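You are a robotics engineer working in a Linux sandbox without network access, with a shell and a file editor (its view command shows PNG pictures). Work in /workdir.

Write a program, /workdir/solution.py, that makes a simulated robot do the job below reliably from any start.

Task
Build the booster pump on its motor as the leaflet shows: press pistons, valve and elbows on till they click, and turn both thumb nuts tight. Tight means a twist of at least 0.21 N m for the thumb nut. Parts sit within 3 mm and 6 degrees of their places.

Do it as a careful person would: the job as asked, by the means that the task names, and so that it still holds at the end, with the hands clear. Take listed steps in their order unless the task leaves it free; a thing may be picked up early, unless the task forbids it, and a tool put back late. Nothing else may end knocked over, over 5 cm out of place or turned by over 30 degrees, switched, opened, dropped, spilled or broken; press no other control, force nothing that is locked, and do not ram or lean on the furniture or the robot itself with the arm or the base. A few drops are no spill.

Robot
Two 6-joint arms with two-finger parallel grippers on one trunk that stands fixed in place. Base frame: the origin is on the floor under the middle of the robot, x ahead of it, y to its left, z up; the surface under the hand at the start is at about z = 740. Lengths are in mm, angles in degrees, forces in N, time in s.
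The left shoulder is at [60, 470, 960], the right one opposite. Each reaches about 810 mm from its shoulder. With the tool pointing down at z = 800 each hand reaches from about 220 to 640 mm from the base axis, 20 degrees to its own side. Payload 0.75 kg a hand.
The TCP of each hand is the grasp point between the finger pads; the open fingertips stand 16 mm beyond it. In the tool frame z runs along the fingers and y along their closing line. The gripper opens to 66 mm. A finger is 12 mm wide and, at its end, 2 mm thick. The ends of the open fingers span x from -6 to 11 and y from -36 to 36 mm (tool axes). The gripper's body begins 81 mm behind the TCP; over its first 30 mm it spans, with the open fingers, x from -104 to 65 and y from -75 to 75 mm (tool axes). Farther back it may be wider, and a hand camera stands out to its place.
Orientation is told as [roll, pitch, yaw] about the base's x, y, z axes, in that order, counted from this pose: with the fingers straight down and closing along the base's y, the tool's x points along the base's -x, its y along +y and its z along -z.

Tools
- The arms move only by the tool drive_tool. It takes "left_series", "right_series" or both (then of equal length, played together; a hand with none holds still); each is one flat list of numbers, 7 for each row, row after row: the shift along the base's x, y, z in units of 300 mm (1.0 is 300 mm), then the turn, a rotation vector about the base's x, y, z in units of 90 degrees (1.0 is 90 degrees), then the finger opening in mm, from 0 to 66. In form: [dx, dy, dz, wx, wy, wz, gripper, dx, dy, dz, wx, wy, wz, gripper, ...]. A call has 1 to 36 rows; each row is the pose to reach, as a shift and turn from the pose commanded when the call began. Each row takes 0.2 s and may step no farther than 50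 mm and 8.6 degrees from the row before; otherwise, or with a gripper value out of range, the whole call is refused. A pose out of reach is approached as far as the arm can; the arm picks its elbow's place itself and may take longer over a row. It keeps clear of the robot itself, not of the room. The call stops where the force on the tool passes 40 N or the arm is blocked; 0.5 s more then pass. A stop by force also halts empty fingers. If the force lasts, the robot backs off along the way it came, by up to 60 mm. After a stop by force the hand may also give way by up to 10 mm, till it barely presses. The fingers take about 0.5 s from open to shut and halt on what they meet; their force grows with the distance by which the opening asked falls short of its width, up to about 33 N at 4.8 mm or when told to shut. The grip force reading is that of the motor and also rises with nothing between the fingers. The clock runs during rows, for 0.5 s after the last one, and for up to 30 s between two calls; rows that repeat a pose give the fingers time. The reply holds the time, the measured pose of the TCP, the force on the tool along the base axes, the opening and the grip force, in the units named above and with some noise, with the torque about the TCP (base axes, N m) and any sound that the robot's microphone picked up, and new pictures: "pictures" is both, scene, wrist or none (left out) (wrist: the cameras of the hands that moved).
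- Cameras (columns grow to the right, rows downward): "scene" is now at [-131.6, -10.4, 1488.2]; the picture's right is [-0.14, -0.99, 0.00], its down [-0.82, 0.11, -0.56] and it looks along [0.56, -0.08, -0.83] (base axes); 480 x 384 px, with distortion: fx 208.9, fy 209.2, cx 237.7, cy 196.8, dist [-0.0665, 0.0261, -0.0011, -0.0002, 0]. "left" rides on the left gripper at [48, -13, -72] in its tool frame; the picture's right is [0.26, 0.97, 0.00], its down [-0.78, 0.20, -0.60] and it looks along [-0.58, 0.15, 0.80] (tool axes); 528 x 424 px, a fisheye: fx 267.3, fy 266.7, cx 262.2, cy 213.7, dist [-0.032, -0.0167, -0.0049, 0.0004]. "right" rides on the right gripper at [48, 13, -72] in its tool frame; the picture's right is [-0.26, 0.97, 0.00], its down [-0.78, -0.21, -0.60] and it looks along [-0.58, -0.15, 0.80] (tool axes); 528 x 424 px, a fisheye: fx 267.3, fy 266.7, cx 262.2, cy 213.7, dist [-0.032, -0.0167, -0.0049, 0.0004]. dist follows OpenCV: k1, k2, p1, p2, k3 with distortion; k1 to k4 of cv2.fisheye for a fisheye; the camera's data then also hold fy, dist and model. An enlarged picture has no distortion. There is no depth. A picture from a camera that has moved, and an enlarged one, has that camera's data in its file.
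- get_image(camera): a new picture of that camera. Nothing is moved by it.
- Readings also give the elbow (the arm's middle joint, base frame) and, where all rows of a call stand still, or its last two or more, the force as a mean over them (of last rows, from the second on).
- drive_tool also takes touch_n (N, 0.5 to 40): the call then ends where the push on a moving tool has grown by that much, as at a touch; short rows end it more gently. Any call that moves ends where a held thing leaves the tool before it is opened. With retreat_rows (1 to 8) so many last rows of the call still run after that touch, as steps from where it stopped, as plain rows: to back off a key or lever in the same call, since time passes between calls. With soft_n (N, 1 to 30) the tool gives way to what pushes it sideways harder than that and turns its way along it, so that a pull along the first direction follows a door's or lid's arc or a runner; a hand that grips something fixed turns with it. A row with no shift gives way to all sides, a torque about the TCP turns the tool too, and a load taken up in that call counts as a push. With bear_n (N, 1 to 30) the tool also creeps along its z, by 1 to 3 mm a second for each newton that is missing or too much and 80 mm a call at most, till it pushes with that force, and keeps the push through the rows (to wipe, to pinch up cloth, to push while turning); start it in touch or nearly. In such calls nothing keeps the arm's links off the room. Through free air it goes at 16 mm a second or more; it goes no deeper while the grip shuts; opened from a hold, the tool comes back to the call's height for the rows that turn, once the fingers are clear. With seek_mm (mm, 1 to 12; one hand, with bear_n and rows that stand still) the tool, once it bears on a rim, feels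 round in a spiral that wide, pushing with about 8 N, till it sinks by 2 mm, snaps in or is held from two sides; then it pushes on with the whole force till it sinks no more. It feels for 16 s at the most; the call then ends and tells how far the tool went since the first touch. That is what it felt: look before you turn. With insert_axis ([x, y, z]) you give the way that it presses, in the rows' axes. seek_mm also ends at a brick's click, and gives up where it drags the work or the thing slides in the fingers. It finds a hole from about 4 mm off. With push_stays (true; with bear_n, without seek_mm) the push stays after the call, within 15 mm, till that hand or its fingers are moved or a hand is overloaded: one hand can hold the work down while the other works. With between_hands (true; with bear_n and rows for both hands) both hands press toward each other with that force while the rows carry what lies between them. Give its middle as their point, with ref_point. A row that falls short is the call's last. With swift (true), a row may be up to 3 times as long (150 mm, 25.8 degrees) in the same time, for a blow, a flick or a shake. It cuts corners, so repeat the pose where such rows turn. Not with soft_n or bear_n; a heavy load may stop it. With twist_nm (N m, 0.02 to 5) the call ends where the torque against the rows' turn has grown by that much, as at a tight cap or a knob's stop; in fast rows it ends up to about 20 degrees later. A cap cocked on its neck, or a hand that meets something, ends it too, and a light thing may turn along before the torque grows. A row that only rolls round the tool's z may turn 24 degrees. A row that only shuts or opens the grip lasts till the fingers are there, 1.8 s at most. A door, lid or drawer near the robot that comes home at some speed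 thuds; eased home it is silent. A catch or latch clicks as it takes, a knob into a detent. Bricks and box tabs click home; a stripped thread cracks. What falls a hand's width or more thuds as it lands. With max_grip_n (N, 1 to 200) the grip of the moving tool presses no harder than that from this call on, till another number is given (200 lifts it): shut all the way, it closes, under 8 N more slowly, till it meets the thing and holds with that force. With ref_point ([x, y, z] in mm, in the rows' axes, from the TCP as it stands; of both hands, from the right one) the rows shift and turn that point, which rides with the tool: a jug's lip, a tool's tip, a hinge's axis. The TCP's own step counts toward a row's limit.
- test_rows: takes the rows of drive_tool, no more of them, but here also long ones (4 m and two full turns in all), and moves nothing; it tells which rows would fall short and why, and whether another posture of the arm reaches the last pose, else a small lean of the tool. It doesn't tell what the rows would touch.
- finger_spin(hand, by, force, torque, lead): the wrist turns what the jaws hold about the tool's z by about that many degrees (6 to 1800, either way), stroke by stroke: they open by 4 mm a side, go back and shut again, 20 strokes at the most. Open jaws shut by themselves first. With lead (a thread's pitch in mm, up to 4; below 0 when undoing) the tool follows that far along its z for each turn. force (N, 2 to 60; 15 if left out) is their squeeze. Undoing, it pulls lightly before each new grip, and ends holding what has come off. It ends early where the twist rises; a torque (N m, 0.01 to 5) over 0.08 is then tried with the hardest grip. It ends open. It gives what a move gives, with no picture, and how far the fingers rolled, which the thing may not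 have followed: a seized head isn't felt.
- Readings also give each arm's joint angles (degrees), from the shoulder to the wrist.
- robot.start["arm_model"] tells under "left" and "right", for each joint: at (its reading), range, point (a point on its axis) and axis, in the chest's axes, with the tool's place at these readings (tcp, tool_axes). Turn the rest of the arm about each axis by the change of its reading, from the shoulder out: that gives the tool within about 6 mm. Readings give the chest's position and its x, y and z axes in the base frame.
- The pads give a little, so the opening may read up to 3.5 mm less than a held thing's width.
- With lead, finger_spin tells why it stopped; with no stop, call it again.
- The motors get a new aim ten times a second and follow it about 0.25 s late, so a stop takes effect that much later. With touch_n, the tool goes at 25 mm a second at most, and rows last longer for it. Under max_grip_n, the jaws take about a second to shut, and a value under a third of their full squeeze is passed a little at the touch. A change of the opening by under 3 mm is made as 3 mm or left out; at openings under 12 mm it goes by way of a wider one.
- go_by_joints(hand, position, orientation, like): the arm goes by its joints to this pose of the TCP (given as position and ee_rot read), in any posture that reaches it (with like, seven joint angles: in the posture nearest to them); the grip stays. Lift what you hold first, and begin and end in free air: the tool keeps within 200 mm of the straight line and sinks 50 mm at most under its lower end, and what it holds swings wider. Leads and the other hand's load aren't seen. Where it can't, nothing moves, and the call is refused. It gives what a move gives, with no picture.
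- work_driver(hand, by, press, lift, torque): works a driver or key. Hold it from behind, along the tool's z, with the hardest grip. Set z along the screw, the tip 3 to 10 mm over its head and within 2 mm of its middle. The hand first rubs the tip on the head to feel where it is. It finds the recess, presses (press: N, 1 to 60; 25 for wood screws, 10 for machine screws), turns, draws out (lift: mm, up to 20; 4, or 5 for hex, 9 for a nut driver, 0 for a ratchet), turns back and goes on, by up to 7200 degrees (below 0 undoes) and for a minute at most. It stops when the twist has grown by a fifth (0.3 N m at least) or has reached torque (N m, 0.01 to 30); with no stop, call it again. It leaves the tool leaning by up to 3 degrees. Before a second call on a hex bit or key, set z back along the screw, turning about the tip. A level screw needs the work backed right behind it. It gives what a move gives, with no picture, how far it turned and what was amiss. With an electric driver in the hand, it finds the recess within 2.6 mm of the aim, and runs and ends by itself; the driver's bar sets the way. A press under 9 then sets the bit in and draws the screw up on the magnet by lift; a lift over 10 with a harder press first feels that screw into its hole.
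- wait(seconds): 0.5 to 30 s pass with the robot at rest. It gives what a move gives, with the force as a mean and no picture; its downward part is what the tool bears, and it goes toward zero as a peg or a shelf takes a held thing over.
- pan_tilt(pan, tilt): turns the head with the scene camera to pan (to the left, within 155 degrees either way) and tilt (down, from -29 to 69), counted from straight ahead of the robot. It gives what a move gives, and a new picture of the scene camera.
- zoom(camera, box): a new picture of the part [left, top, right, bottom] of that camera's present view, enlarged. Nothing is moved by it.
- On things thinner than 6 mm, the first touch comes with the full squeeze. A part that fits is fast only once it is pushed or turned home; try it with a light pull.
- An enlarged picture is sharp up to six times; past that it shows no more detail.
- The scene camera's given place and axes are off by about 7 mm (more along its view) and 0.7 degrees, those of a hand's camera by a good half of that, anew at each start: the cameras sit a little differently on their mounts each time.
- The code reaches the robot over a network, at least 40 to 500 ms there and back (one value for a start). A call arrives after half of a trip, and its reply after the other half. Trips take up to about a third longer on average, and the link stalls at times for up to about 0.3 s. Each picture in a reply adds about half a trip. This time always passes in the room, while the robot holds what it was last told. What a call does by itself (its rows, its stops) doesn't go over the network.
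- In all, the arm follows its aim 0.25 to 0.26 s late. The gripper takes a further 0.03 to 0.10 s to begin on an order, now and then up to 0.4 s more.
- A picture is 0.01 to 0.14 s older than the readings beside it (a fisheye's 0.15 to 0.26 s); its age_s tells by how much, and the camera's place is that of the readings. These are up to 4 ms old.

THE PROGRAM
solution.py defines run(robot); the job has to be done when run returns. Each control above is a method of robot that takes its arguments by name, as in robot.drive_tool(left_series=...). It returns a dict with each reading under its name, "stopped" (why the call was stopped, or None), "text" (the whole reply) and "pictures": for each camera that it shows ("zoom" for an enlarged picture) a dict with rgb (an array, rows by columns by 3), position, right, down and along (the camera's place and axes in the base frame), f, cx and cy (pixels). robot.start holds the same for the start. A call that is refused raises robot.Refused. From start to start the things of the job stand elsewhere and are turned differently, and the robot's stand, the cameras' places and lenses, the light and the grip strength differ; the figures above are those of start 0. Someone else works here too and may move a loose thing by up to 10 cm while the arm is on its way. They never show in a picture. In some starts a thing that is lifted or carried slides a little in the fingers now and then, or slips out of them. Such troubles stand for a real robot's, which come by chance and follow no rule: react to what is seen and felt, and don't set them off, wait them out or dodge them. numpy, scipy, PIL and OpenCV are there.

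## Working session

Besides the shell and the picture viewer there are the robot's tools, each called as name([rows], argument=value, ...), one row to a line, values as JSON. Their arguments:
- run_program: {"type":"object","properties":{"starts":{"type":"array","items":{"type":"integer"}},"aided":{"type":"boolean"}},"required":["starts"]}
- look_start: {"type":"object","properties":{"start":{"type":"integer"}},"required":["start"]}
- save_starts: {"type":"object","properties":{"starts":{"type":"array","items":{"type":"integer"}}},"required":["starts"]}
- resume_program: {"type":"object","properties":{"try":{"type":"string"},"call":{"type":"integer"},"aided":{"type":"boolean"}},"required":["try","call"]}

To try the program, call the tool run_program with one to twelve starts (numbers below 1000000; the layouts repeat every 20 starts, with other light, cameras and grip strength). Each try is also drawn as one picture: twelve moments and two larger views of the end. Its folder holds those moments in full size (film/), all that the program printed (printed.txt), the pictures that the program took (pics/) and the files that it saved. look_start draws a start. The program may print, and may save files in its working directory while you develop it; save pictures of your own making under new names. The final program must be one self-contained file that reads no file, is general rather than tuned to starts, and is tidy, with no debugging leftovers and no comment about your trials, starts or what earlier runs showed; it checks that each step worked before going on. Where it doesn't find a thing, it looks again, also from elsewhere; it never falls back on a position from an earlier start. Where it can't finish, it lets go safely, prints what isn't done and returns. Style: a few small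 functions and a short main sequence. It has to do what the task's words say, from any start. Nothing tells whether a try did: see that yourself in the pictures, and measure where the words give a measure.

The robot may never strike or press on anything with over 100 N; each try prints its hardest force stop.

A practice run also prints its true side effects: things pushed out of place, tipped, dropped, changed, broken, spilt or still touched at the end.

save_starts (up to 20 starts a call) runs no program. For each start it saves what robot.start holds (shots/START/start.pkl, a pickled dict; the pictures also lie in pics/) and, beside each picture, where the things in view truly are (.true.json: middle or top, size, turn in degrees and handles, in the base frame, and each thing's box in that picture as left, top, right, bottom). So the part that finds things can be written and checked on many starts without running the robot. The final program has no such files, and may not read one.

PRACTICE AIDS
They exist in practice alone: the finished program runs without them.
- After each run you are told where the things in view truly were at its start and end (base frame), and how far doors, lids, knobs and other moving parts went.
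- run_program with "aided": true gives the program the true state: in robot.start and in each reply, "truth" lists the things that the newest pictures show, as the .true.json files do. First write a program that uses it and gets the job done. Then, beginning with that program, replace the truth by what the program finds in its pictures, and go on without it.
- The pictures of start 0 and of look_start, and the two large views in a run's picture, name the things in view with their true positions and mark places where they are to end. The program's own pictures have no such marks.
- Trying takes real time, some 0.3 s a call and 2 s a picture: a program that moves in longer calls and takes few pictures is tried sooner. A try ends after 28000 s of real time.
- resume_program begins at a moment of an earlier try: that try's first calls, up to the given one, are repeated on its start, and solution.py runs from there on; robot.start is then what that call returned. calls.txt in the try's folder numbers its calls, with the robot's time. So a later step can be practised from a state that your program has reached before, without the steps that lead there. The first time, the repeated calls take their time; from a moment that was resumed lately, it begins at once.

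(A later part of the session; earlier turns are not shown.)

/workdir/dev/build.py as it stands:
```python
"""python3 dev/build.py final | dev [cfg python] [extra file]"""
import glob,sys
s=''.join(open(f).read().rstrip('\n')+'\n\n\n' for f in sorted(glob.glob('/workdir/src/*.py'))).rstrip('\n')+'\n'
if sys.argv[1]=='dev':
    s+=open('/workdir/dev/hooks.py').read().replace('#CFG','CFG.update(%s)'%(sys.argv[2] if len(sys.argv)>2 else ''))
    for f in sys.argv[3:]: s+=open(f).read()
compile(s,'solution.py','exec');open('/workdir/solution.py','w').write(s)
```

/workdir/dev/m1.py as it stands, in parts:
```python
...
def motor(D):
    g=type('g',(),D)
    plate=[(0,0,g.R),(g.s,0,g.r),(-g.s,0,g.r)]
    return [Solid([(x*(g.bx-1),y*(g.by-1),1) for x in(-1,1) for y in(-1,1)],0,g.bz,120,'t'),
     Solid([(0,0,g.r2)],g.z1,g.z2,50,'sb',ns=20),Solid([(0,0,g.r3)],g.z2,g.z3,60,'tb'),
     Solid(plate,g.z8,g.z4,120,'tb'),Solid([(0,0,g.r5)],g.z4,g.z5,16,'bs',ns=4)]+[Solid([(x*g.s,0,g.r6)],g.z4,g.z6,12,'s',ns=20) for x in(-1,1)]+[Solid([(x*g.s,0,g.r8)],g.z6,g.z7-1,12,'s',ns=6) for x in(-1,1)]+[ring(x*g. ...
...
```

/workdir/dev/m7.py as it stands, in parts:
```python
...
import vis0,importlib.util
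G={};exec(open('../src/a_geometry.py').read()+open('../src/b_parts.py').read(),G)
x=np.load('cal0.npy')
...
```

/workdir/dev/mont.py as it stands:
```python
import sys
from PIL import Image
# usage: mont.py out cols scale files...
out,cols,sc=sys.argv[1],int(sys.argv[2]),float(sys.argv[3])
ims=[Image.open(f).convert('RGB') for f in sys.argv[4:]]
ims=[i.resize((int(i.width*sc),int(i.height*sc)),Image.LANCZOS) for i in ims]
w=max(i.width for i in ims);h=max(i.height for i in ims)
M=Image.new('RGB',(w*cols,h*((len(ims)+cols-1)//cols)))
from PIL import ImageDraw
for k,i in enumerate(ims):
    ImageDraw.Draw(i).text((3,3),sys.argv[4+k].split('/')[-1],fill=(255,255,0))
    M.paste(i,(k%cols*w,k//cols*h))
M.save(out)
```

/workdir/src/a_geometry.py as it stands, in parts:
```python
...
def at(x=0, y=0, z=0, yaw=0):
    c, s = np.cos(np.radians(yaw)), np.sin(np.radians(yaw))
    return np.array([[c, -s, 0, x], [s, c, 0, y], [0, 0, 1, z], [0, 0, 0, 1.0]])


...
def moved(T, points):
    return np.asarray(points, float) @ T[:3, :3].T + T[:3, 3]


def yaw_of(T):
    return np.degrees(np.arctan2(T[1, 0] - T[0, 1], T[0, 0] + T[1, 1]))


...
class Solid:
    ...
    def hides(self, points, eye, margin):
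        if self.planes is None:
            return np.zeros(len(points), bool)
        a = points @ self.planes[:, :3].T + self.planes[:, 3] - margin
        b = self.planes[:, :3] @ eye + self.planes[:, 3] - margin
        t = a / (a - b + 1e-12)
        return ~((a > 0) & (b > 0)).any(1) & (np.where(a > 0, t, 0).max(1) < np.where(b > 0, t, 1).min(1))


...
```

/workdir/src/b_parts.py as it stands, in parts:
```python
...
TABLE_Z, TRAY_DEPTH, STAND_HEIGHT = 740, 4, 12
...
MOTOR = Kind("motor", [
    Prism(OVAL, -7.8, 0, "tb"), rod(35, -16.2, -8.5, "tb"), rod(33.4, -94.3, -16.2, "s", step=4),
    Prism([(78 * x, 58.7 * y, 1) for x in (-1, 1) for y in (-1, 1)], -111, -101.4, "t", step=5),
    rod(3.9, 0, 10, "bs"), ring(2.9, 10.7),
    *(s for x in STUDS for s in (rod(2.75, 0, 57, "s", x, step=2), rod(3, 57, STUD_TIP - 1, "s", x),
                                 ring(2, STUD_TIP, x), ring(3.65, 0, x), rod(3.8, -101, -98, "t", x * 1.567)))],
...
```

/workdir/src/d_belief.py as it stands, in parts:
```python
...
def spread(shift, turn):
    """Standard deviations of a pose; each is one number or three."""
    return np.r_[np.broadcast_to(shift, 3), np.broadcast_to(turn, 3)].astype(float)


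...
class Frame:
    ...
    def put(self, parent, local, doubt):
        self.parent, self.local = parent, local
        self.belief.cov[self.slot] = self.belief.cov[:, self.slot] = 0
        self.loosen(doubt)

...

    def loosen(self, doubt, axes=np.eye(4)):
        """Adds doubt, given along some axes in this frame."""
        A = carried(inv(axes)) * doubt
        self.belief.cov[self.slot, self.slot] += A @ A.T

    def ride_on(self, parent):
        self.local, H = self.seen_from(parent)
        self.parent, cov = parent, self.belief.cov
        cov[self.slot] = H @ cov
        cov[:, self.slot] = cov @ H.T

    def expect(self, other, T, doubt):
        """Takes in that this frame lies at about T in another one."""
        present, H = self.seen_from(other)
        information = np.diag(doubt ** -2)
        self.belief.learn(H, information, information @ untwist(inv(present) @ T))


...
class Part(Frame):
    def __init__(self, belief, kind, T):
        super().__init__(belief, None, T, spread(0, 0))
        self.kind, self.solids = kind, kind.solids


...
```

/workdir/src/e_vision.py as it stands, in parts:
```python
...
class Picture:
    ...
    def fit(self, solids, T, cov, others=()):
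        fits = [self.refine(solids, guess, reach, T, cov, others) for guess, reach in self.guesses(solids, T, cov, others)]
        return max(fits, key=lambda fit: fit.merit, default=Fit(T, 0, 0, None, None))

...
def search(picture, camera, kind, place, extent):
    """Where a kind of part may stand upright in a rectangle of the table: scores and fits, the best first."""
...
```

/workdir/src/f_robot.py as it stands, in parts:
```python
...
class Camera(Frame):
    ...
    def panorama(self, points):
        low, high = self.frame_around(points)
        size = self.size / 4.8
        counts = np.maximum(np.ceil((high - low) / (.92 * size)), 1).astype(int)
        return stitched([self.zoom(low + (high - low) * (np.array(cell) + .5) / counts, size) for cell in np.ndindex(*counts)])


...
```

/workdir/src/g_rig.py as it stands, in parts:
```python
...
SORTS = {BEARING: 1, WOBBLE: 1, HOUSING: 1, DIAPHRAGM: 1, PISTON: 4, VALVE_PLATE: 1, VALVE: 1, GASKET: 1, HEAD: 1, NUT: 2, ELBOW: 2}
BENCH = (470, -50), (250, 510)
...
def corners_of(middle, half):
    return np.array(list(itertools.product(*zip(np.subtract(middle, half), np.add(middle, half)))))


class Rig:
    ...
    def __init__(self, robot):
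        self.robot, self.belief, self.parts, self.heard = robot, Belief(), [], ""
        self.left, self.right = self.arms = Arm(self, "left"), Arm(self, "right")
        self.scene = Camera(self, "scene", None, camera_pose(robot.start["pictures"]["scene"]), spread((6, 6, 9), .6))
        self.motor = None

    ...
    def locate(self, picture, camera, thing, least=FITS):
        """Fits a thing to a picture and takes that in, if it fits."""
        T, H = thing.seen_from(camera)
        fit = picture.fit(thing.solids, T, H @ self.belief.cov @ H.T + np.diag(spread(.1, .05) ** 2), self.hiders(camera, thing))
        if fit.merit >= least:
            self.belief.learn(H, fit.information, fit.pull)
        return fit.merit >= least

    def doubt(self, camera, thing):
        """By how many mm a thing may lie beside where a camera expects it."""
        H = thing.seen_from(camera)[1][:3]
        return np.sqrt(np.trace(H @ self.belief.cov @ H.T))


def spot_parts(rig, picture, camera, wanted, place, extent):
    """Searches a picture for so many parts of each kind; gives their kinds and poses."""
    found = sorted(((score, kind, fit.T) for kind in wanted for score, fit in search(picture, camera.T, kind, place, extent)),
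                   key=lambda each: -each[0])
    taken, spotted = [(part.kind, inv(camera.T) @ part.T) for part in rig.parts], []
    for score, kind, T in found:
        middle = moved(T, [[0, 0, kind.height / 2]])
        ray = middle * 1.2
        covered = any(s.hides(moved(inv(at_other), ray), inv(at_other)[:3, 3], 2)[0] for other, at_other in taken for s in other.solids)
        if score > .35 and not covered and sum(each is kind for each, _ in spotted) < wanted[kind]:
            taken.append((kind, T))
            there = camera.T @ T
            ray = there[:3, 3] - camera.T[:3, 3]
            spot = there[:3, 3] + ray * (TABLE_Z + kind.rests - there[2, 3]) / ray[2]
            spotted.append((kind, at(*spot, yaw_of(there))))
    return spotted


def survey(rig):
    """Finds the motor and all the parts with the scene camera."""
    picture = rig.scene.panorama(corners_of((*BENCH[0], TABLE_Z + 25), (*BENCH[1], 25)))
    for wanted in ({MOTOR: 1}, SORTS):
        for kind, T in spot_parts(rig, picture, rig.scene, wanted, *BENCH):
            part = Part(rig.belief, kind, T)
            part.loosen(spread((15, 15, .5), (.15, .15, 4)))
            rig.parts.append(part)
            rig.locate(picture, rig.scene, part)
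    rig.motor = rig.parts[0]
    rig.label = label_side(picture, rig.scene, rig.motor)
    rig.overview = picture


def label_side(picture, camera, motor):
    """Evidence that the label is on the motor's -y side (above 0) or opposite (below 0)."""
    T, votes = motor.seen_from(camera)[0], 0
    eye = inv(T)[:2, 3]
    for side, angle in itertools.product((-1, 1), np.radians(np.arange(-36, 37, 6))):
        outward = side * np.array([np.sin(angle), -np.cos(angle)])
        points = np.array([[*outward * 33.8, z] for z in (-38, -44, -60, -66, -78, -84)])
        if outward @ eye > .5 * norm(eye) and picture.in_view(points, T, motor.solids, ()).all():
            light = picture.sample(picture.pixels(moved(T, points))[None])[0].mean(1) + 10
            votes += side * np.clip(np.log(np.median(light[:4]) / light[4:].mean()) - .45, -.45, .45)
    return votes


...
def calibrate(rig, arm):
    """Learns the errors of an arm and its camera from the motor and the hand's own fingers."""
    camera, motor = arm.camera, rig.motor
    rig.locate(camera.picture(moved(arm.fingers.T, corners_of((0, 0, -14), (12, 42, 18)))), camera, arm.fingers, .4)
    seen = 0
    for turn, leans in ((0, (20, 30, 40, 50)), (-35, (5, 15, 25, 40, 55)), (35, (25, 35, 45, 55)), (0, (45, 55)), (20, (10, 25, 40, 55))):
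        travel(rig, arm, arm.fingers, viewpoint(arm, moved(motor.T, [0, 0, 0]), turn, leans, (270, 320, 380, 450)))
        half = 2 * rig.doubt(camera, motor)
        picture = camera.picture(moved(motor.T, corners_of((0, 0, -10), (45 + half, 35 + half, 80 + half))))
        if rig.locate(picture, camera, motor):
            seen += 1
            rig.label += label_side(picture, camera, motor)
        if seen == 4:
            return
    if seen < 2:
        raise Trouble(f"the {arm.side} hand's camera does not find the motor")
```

```bash
cd /workdir/runs/008_start0; cut -c1-220 log.txt | head -50; python3 ../../dev/mont.py /tmp/a.png 3 0.8 $(ls fit_*.jpg | tail -n +2)
```

```text
[1] L t4 n18 Fingers to (380.0 470.0 990.0) err (-0.2 -0.5 2.5) rot (-1.0 0.3 -0.4) F (3.5 0.2 0.7) M (0.02 0.09 0.01) g 66.1 q (-1 -13 114 1 69 -1) 
[2] R t9 n17 Fingers to (380.0 -470.0 990.0) err (-2.5 0.6 2.4) rot (0.9 0.4 0.1) F (2.8 -0.1 -0.2) M (-0.04 0.11 0.01) g 66.1 q (-1 -13 114 1 69 -1) 
[8]   fit p8 scene motor         ok  sh 0.83 me 0.83 n 644 d (1.6 0.1 -2.0 0.2 0.2 -0.0) sd (18.1 18.2 9.9 0.6 0.6 4.0) 0.2s
[8]   fit p8 scene head gasket   ok  sh 0.99 me 0.99 n 229 d (0.8 0.4 -1.1 -0.1 0.1 -0.0) sd (16.5 16.8 1.8 0.2 0.2 4.0) 0.1s
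[8]   fit p8 scene drive housing ok  sh 0.97 me 0.97 n 260 d (0.6 0.9 -0.4 -0.0 0.0 -0.0) sd (16.4 16.2 1.7 0.2 0.2 4.0) 0.1s
[8]   fit p8 scene wobble plate  ok  sh 0.93 me 0.93 n 238 d (0.3 0.2 -0.5 0.0 -0.0 0.2) sd (16.3 16.3 1.8 0.2 0.2 4.0) 0.1s
[8]   fit p8 scene valve plate   ok  sh 0.95 me 0.95 n 303 d (0.0 0.4 0.6 -0.0 0.0 0.2) sd (16.1 16.0 1.5 0.2 0.2 4.0) 0.1s
[8]   fit p8 scene piston        ok  sh 0.83 me 0.83 n 72 d (-0.2 0.1 -0.1 -0.0 -0.0 -0.0) sd (16.1 15.7 1.7 0.2 0.2 4.0) 0.1s
[8]   fit p8 scene piston        ok  sh 0.86 me 0.86 n 71 d (-0.2 0.0 -0.0 -0.0 -0.0 -0.0) sd (16.0 15.7 1.8 0.2 0.2 4.0) 0.0s
[8]   fit p8 scene thumb nut     ok  sh 0.80 me 0.80 n 148 d (0.1 -0.2 -0.5 0.0 0.0 -0.0) sd (15.9 15.7 1.8 0.2 0.2 4.0) 0.1s
[8]   fit p8 scene outlet valve  ok  sh 0.85 me 0.85 n 96 d (-0.2 0.1 0.2 -0.0 -0.0 0.0) sd (15.7 15.6 1.5 0.2 0.2 4.0) 0.1s
[8]   fit p8 scene piston        ok  sh 0.82 me 0.82 n 71 d (-0.1 0.0 -0.0 -0.0 -0.0 0.0) sd (15.6 15.5 1.6 0.2 0.2 4.0) 0.1s
[8]   fit p8 scene piston        ok  sh 0.83 me 0.83 n 72 d (-0.1 0.1 0.0 -0.0 -0.0 0.0) sd (15.6 15.5 1.5 0.2 0.2 4.0) 0.1s
[8]   fit p8 scene diaphragm     ok  sh 0.78 me 0.78 n 291 d (0.3 0.5 -0.1 -0.0 0.1 -0.3) sd (15.7 15.5 1.4 0.2 0.2 4.0) 0.1s
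[8]   fit p8 scene thumb nut     ok  sh 0.80 me 0.80 n 148 d (0.2 -0.0 -0.3 0.0 0.0 0.0) sd (15.6 15.5 1.6 0.2 0.2 4.0) 0.1s
[8]   fit p8 scene cam bearing   ok  sh 0.76 me 0.76 n 226 d (0.2 -0.1 -0.3 0.0 0.0 0.0) sd (15.5 15.4 1.5 0.2 0.2 4.0) 0.1s
[8]   fit p8 scene elbow         ok  sh 0.71 me 0.71 n 213 d (0.3 0.2 -0.4 -0.0 -0.0 0.7) sd (15.4 15.5 1.5 0.2 0.2 4.0) 0.1s
[8]   fit p8 scene pump head     ok  sh 0.85 me 0.85 n 372 d (0.3 0.1 -0.0 -0.1 0.0 0.0) sd (15.4 15.4 1.4 0.2 0.2 4.0) 0.1s
[8]   fit p8 scene elbow         ok  sh 0.77 me 0.69 n 168 d (-30.2 57.9 -0.4 -0.0 0.0 -1.1) sd (15.4 15.5 1.5 0.2 0.2 4.0) 0.1s
[9]   fit p9 left  Fingers       BAD sh 0.00 me 0.00 n 0 d (0.0 -0.0 0.0 0.0 -0.0 -0.0) sd (3.2 3.2 3.1 0.5 0.5 0.5) 0.0s
[10] L t48 n20 Fingers to (336.8 79.0 989.1) err (-5.0 -3.3 -4.6) rot (-0.4 1.1 0.4) F (-2.5 2.4 -2.5) M (-0.01 0.04 0.02) g 66.1 q (55 11 90 0 60 2) 
[11]   fit p11 left  motor         BAD sh 0.00 me 0.00 n 0 d (0.0 0.0 0.0 0.0 0.0 0.0) sd (17.5 19.1 15.3 3.1 2.9 2.7) 0.0s
[12] L t51 n11 Fingers to (392.3 65.9 1010.2) err (-0.1 0.1 -2.1) rot (0.6 1.1 0.6) F (-4.7 5.7 -2.2) M (-0.05 -0.08 0.02) g 66.1 q (49 35 46 4 97 -38) 
[13]   fit p13 left  motor         BAD sh 0.00 me 0.00 n 0 d (-0.0 0.0 -0.0 0.0 -0.0 0.0) sd (18.9 22.2 12.8 3.0 2.9 2.8) 0.0s
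[14] L t57 n22 Fingers to (296.1 30.3 979.9) err (-0.8 -0.2 -0.2) rot (-0.6 -1.7 -2.1) F (2.6 -4.3 0.7) M (0.05 0.06 0.04) g 66.1 q (70 16 86 -23 63 57) 
[15]   fit p15 left  motor         BAD sh 0.00 me 0.00 n 0 d (-0.0 0.0 -0.0 0.0 -0.0 0.0) sd (17.2 20.0 15.8 3.2 2.8 2.8) 0.0s
[16] L t61 n13 Fingers to (277.2 151.7 955.5) err (-1.2 0.4 6.2) rot (-0.6 0.8 -0.2) F (1.8 -2.9 1.4) M (0.07 0.02 0.02) g 66.1 q (57 -16 136 -5 16 8) 
[17]   fit p17 left  motor         BAD sh 0.00 me 0.00 n 0 d (0.0 0.0 0.0 -0.0 0.0 -0.0) sd (13.6 13.4 21.3 3.2 2.9 2.6) 0.0s
[18] L t66 n17 Fingers to (337.1 37.3 1004.3) err (11.3 5.7 -6.8) rot (1.9 -3.7 5.1) F (-3.1 5.0 -2.6) M (-0.11 -0.01 0.03) g 66.1 q (60 26 63 -9 82 32) 
[19]   fit p19 left  motor         BAD sh 0.00 me 0.00 n 0 d (0.0 -0.0 0.0 0.0 0.0 -0.0) sd (18.4 21.5 13.6 3.0 2.9 2.7) 0.0s
[19] Traceback (most recent call last):
  File "solution.py", line 1259, in run
    rig = Rig(robot); prepare(rig); first = 0
                      ~~~~~~~^^^^^
  File "solution.py", line 1139, in prepare
    calibrate(rig, arm)
    ~~~~~~~~~^^^^^^^^^^
  File "solution.py", line 1197, in f
    r = orig(*a, **k)
  File "solution.py", line 929, in calibrate
    raise Trouble(f"the {arm.side} hand's camera does not find the motor")
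<run_path>.Trouble: the left hand's camera does not find the motor
```

View /tmp/a.png

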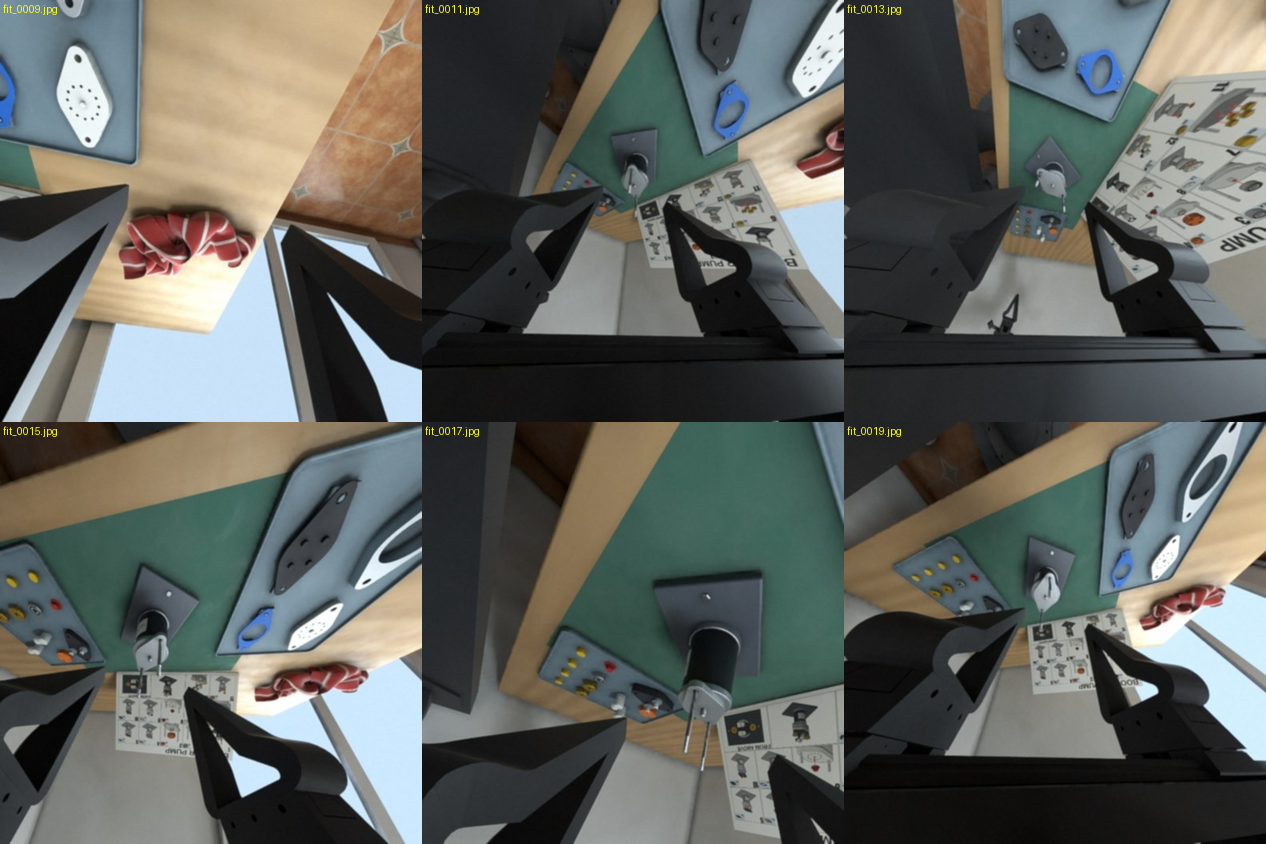

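```bash
cd /workdir && cat > dev/ed.py <<'E'
def sub(f,a,b,n=1):
    f='/workdir/'+f;s=open(f).read();assert a in s,(f,a);assert n==0 or s.count(a)==n,(f,a,s.count(a));open(f,'w').write(s.replace(a,b))
def between(f,a,b,new):
    f='/workdir/'+f;s=open(f).read();i=s.index(a);j=s.index(b,i+1) if b else len(s);open(f,'w').write(s[:i]+new+s[j:])
E
cd dev; python3 - <<'E'
from ed import *
sub('src/a_geometry.py','''        t = a / (a - b + 1e-12)
        return ~((a > 0) & (b > 0)).any(1) & (''','''        t = a / (a - b + 1e-12)
        return (b > 0).any() & ~((a > 0) & (b > 0)).any(1) & (''')
between('src/d_belief.py','    def loosen','    def ride_on','''    def loosen(self, doubt, along=(0, 0, 0)):
        """Adds doubt along this frame's axes, and along a vector in the room."""
        vector = np.r_[np.dot(along, self.T[:3, :3]), 0, 0, 0] if any(along) else np.zeros(6)
        self.belief.cov[self.slot, self.slot] += np.diag(doubt ** 2) + np.outer(vector, vector)

''')
between('src/g_rig.py','def spot_parts','def label_side','''def spot_parts(rig, picture, camera, wanted, place, extent):
    """Searches a picture for so many parts of each kind; gives their kinds and poses in the camera's frame."""
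    found = sorted(((score, kind, fit.T) for kind in wanted for score, fit in search(picture, camera.T, kind, place, extent)),
                   key=lambda each: -each[0])
    taken, spotted = [(part.kind, inv(camera.T) @ part.T) for part in rig.parts], []
    for score, kind, T in found:
        behind = 1.2 * moved(T, [[0, 0, kind.height / 2]])
        covered = any(solid.hides(moved(inv(there), behind), inv(there)[:3, 3], 2)[0]
                      for other, there in taken + spotted for solid in other.solids)
        if score > .35 and not covered and sum(each is kind for each, _ in spotted) < wanted[kind]:
            spotted.append((kind, T))
    return spotted


def adopt(rig, picture, camera, part, T, height_doubt):
    """Takes in that a part stands upright where a picture shows it."""
    part.put(camera, T, spread(1.5, 2))
    part.loosen(spread(0, 0), .02 * (part.T - camera.T)[:3, 3])
    rig.locate(picture, camera, part)
    part.ride_on(None)
    part.expect(None, at(*part.T[:2, 3], TABLE_Z + part.kind.rests, yaw_of(part.T)), spread((999, 999, height_doubt), (.15, .15, 999)))


def survey(rig):
    """Finds the motor and all the parts with the scene camera."""
    picture = rig.scene.panorama(corners_of((*BENCH[0], TABLE_Z + 25), (*BENCH[1], 25)))
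    for wanted in ({MOTOR: 1}, SORTS):
        for kind, T in spot_parts(rig, picture, rig.scene, wanted, *BENCH):
            rig.parts.append(Part(rig.belief, kind))
            adopt(rig, picture, rig.scene, rig.parts[-1], T, .5)
    rig.motor = rig.parts[0]
    rig.label = label_side(picture, rig.scene, rig.motor)
    rig.overview = picture


''')
sub('src/d_belief.py','''    def __init__(self, belief, kind, T):
        super().__init__(belief, None, T, spread(0, 0))''','''    def __init__(self, belief, kind):
        super().__init__(belief, None, np.eye(4), spread(0, 0))''')
sub('src/g_rig.py','''        half = 2 * rig.doubt(camera, motor)
        picture = camera.picture(moved(motor.T, corners_of((0, 0, -10), (45 + half, 35 + half, 80 + half))))
''','''        picture = camera.picture(moved(motor.T, MOTOR.skin[MOTOR.skin[:, 2] > -90]), 10 + 1.5 * rig.doubt(camera, motor))
''')
E
cd ..; python3 dev/build.py dev "stop=3"
```

```text
(no output)
```

run_program(starts=[0])

```text
start 0: the program ran to its end; ended at 287 s after 170 calls; force stops 0; side effects: none; picture: runs/009_start0/film.png
truly, at the start (base frame, mm): pump motor middle [400.0, 9.0, 832.0], turned -31.0 degrees; cam bearing middle [345.0, -252.0, 750.0], turned 2.0 degrees; wobble plate middle [484.0, -285.0, 752.0], turned 2.0 degrees; drive housing middle [312.0, 335.0, 754.0], turned 1.0 degrees; diaphragm middle [314.0, 231.0, 756.0], turned 1.0 degrees; valve plate middle [438.0, 337.0, 754.0], turned 1.0 degrees; head gasket middle [440.0, 233.0, 753.0], turned 1.0 degrees; pump head middle [452.0, -212.0, 762.0], turned 2.0 degrees; piston middle [293.0, -202.0, 749.0], turned -88.0 degrees; piston middle [295.0, -254.0, 749.0], turned -88.0 degrees; piston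 middle [297.0, -306.0, 749.0], turned -88.0 degrees; piston middle [299.0, -358.0, 749.0], turned -88.0 degrees; outlet valve middle [343.0, -200.0, 750.0], turned -88.0 degrees; thumb nut middle [347.0, -304.0, 751.0], turned 92.0 degrees; pump elbow middle [410.0, -293.0, 761.0], turned -88.0 degrees; thumb nut middle [349.0, -356.0, 751.0], turned 92.0 degrees
truly, at the end (base frame, mm): pump motor middle [400.0, 9.0, 832.0], turned -31.0 degrees; cam bearing middle [400.0, 10.0, 858.0], turned 134.0 degrees; wobble plate middle [401.0, 10.0, 868.0], turned -31.0 degrees; drive housing middle [401.0, 9.0, 862.0], turned -31.0 degrees; diaphragm middle [314.0, 231.0, 756.0], turned 1.0 degrees; valve plate middle [438.0, 337.0, 754.0], turned 1.0 degrees; head gasket middle [440.0, 233.0, 753.0], turned 1.0 degrees; pump head middle [452.0, -212.0, 762.0], turned 2.0 degrees; piston middle [293.0, -202.0, 749.0], turned -88.0 degrees; piston middle [295.0, -254.0, 749.0], turned -88.0 degrees; piston middle [297.0, -306.0, 749.0], turned -88.0 degrees; outlet valve middle [343.0, -200.0, 750.0], turned -88.0 degrees; thumb nut middle [347.0, -304.0, 751.0], turned 92.0 degrees; pump elbow middle [410.0, -293.0, 761.0], turned -88.0 degrees; thumb nut middle [349.0, -356.0, 751.0], turned 92.0 degrees; pump elbow middle [442.0, -350.0, 761.0], turned -88.0 degrees
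```

```bash
cd /workdir; ls; ls runs; ls runs/009_start0; wc -l src/*.py
```

```text
dev
pics
runs
shots
solution.py
src
start0
002_start0
003_start0
004_start0
005_start0
006_start0
007_start1
007_start12
007_start17
007_start19
007_start2
007_start5
007_start7
007_start9
008_start0
009_start0
calls.txt
film
film.png
fit_0008.jpg
fit_0009.jpg
fit_0011.jpg
fit_0013.jpg
fit_0015.jpg
fit_0017.jpg
fit_0019.jpg
fit_0021.jpg
fit_0023.jpg
fit_0025.jpg
fit_0027.jpg
fit_0031.jpg
fit_0033.jpg
fit_0052.jpg
fit_0053.jpg
fit_0060.jpg
fit_0061.jpg
fit_0072.jpg
fit_0075.jpg
fit_0077.jpg
fit_0094.jpg
fit_0095.jpg
fit_0103.jpg
fit_0104.jpg
fit_0116.jpg
fit_0120.jpg
fit_0122.jpg
fit_0134.jpg
fit_0135.jpg
fit_0140.jpg
fit_0141.jpg
fit_0170.jpg
log.txt
pics
printed.txt
replies.pkl
solution.py
state_0.pkl
state_1.pkl
state_2.pkl
state_3.pkl
  175 src/a_geometry.py
   93 src/b_parts.py
   48 src/c_kinematics.py
  129 src/d_belief.py
  217 src/e_vision.py
  144 src/f_robot.py
  127 src/g_rig.py
   97 src/h_plan.py
  103 src/i_skills.py
   32 src/z_main.py
 1165 total
```

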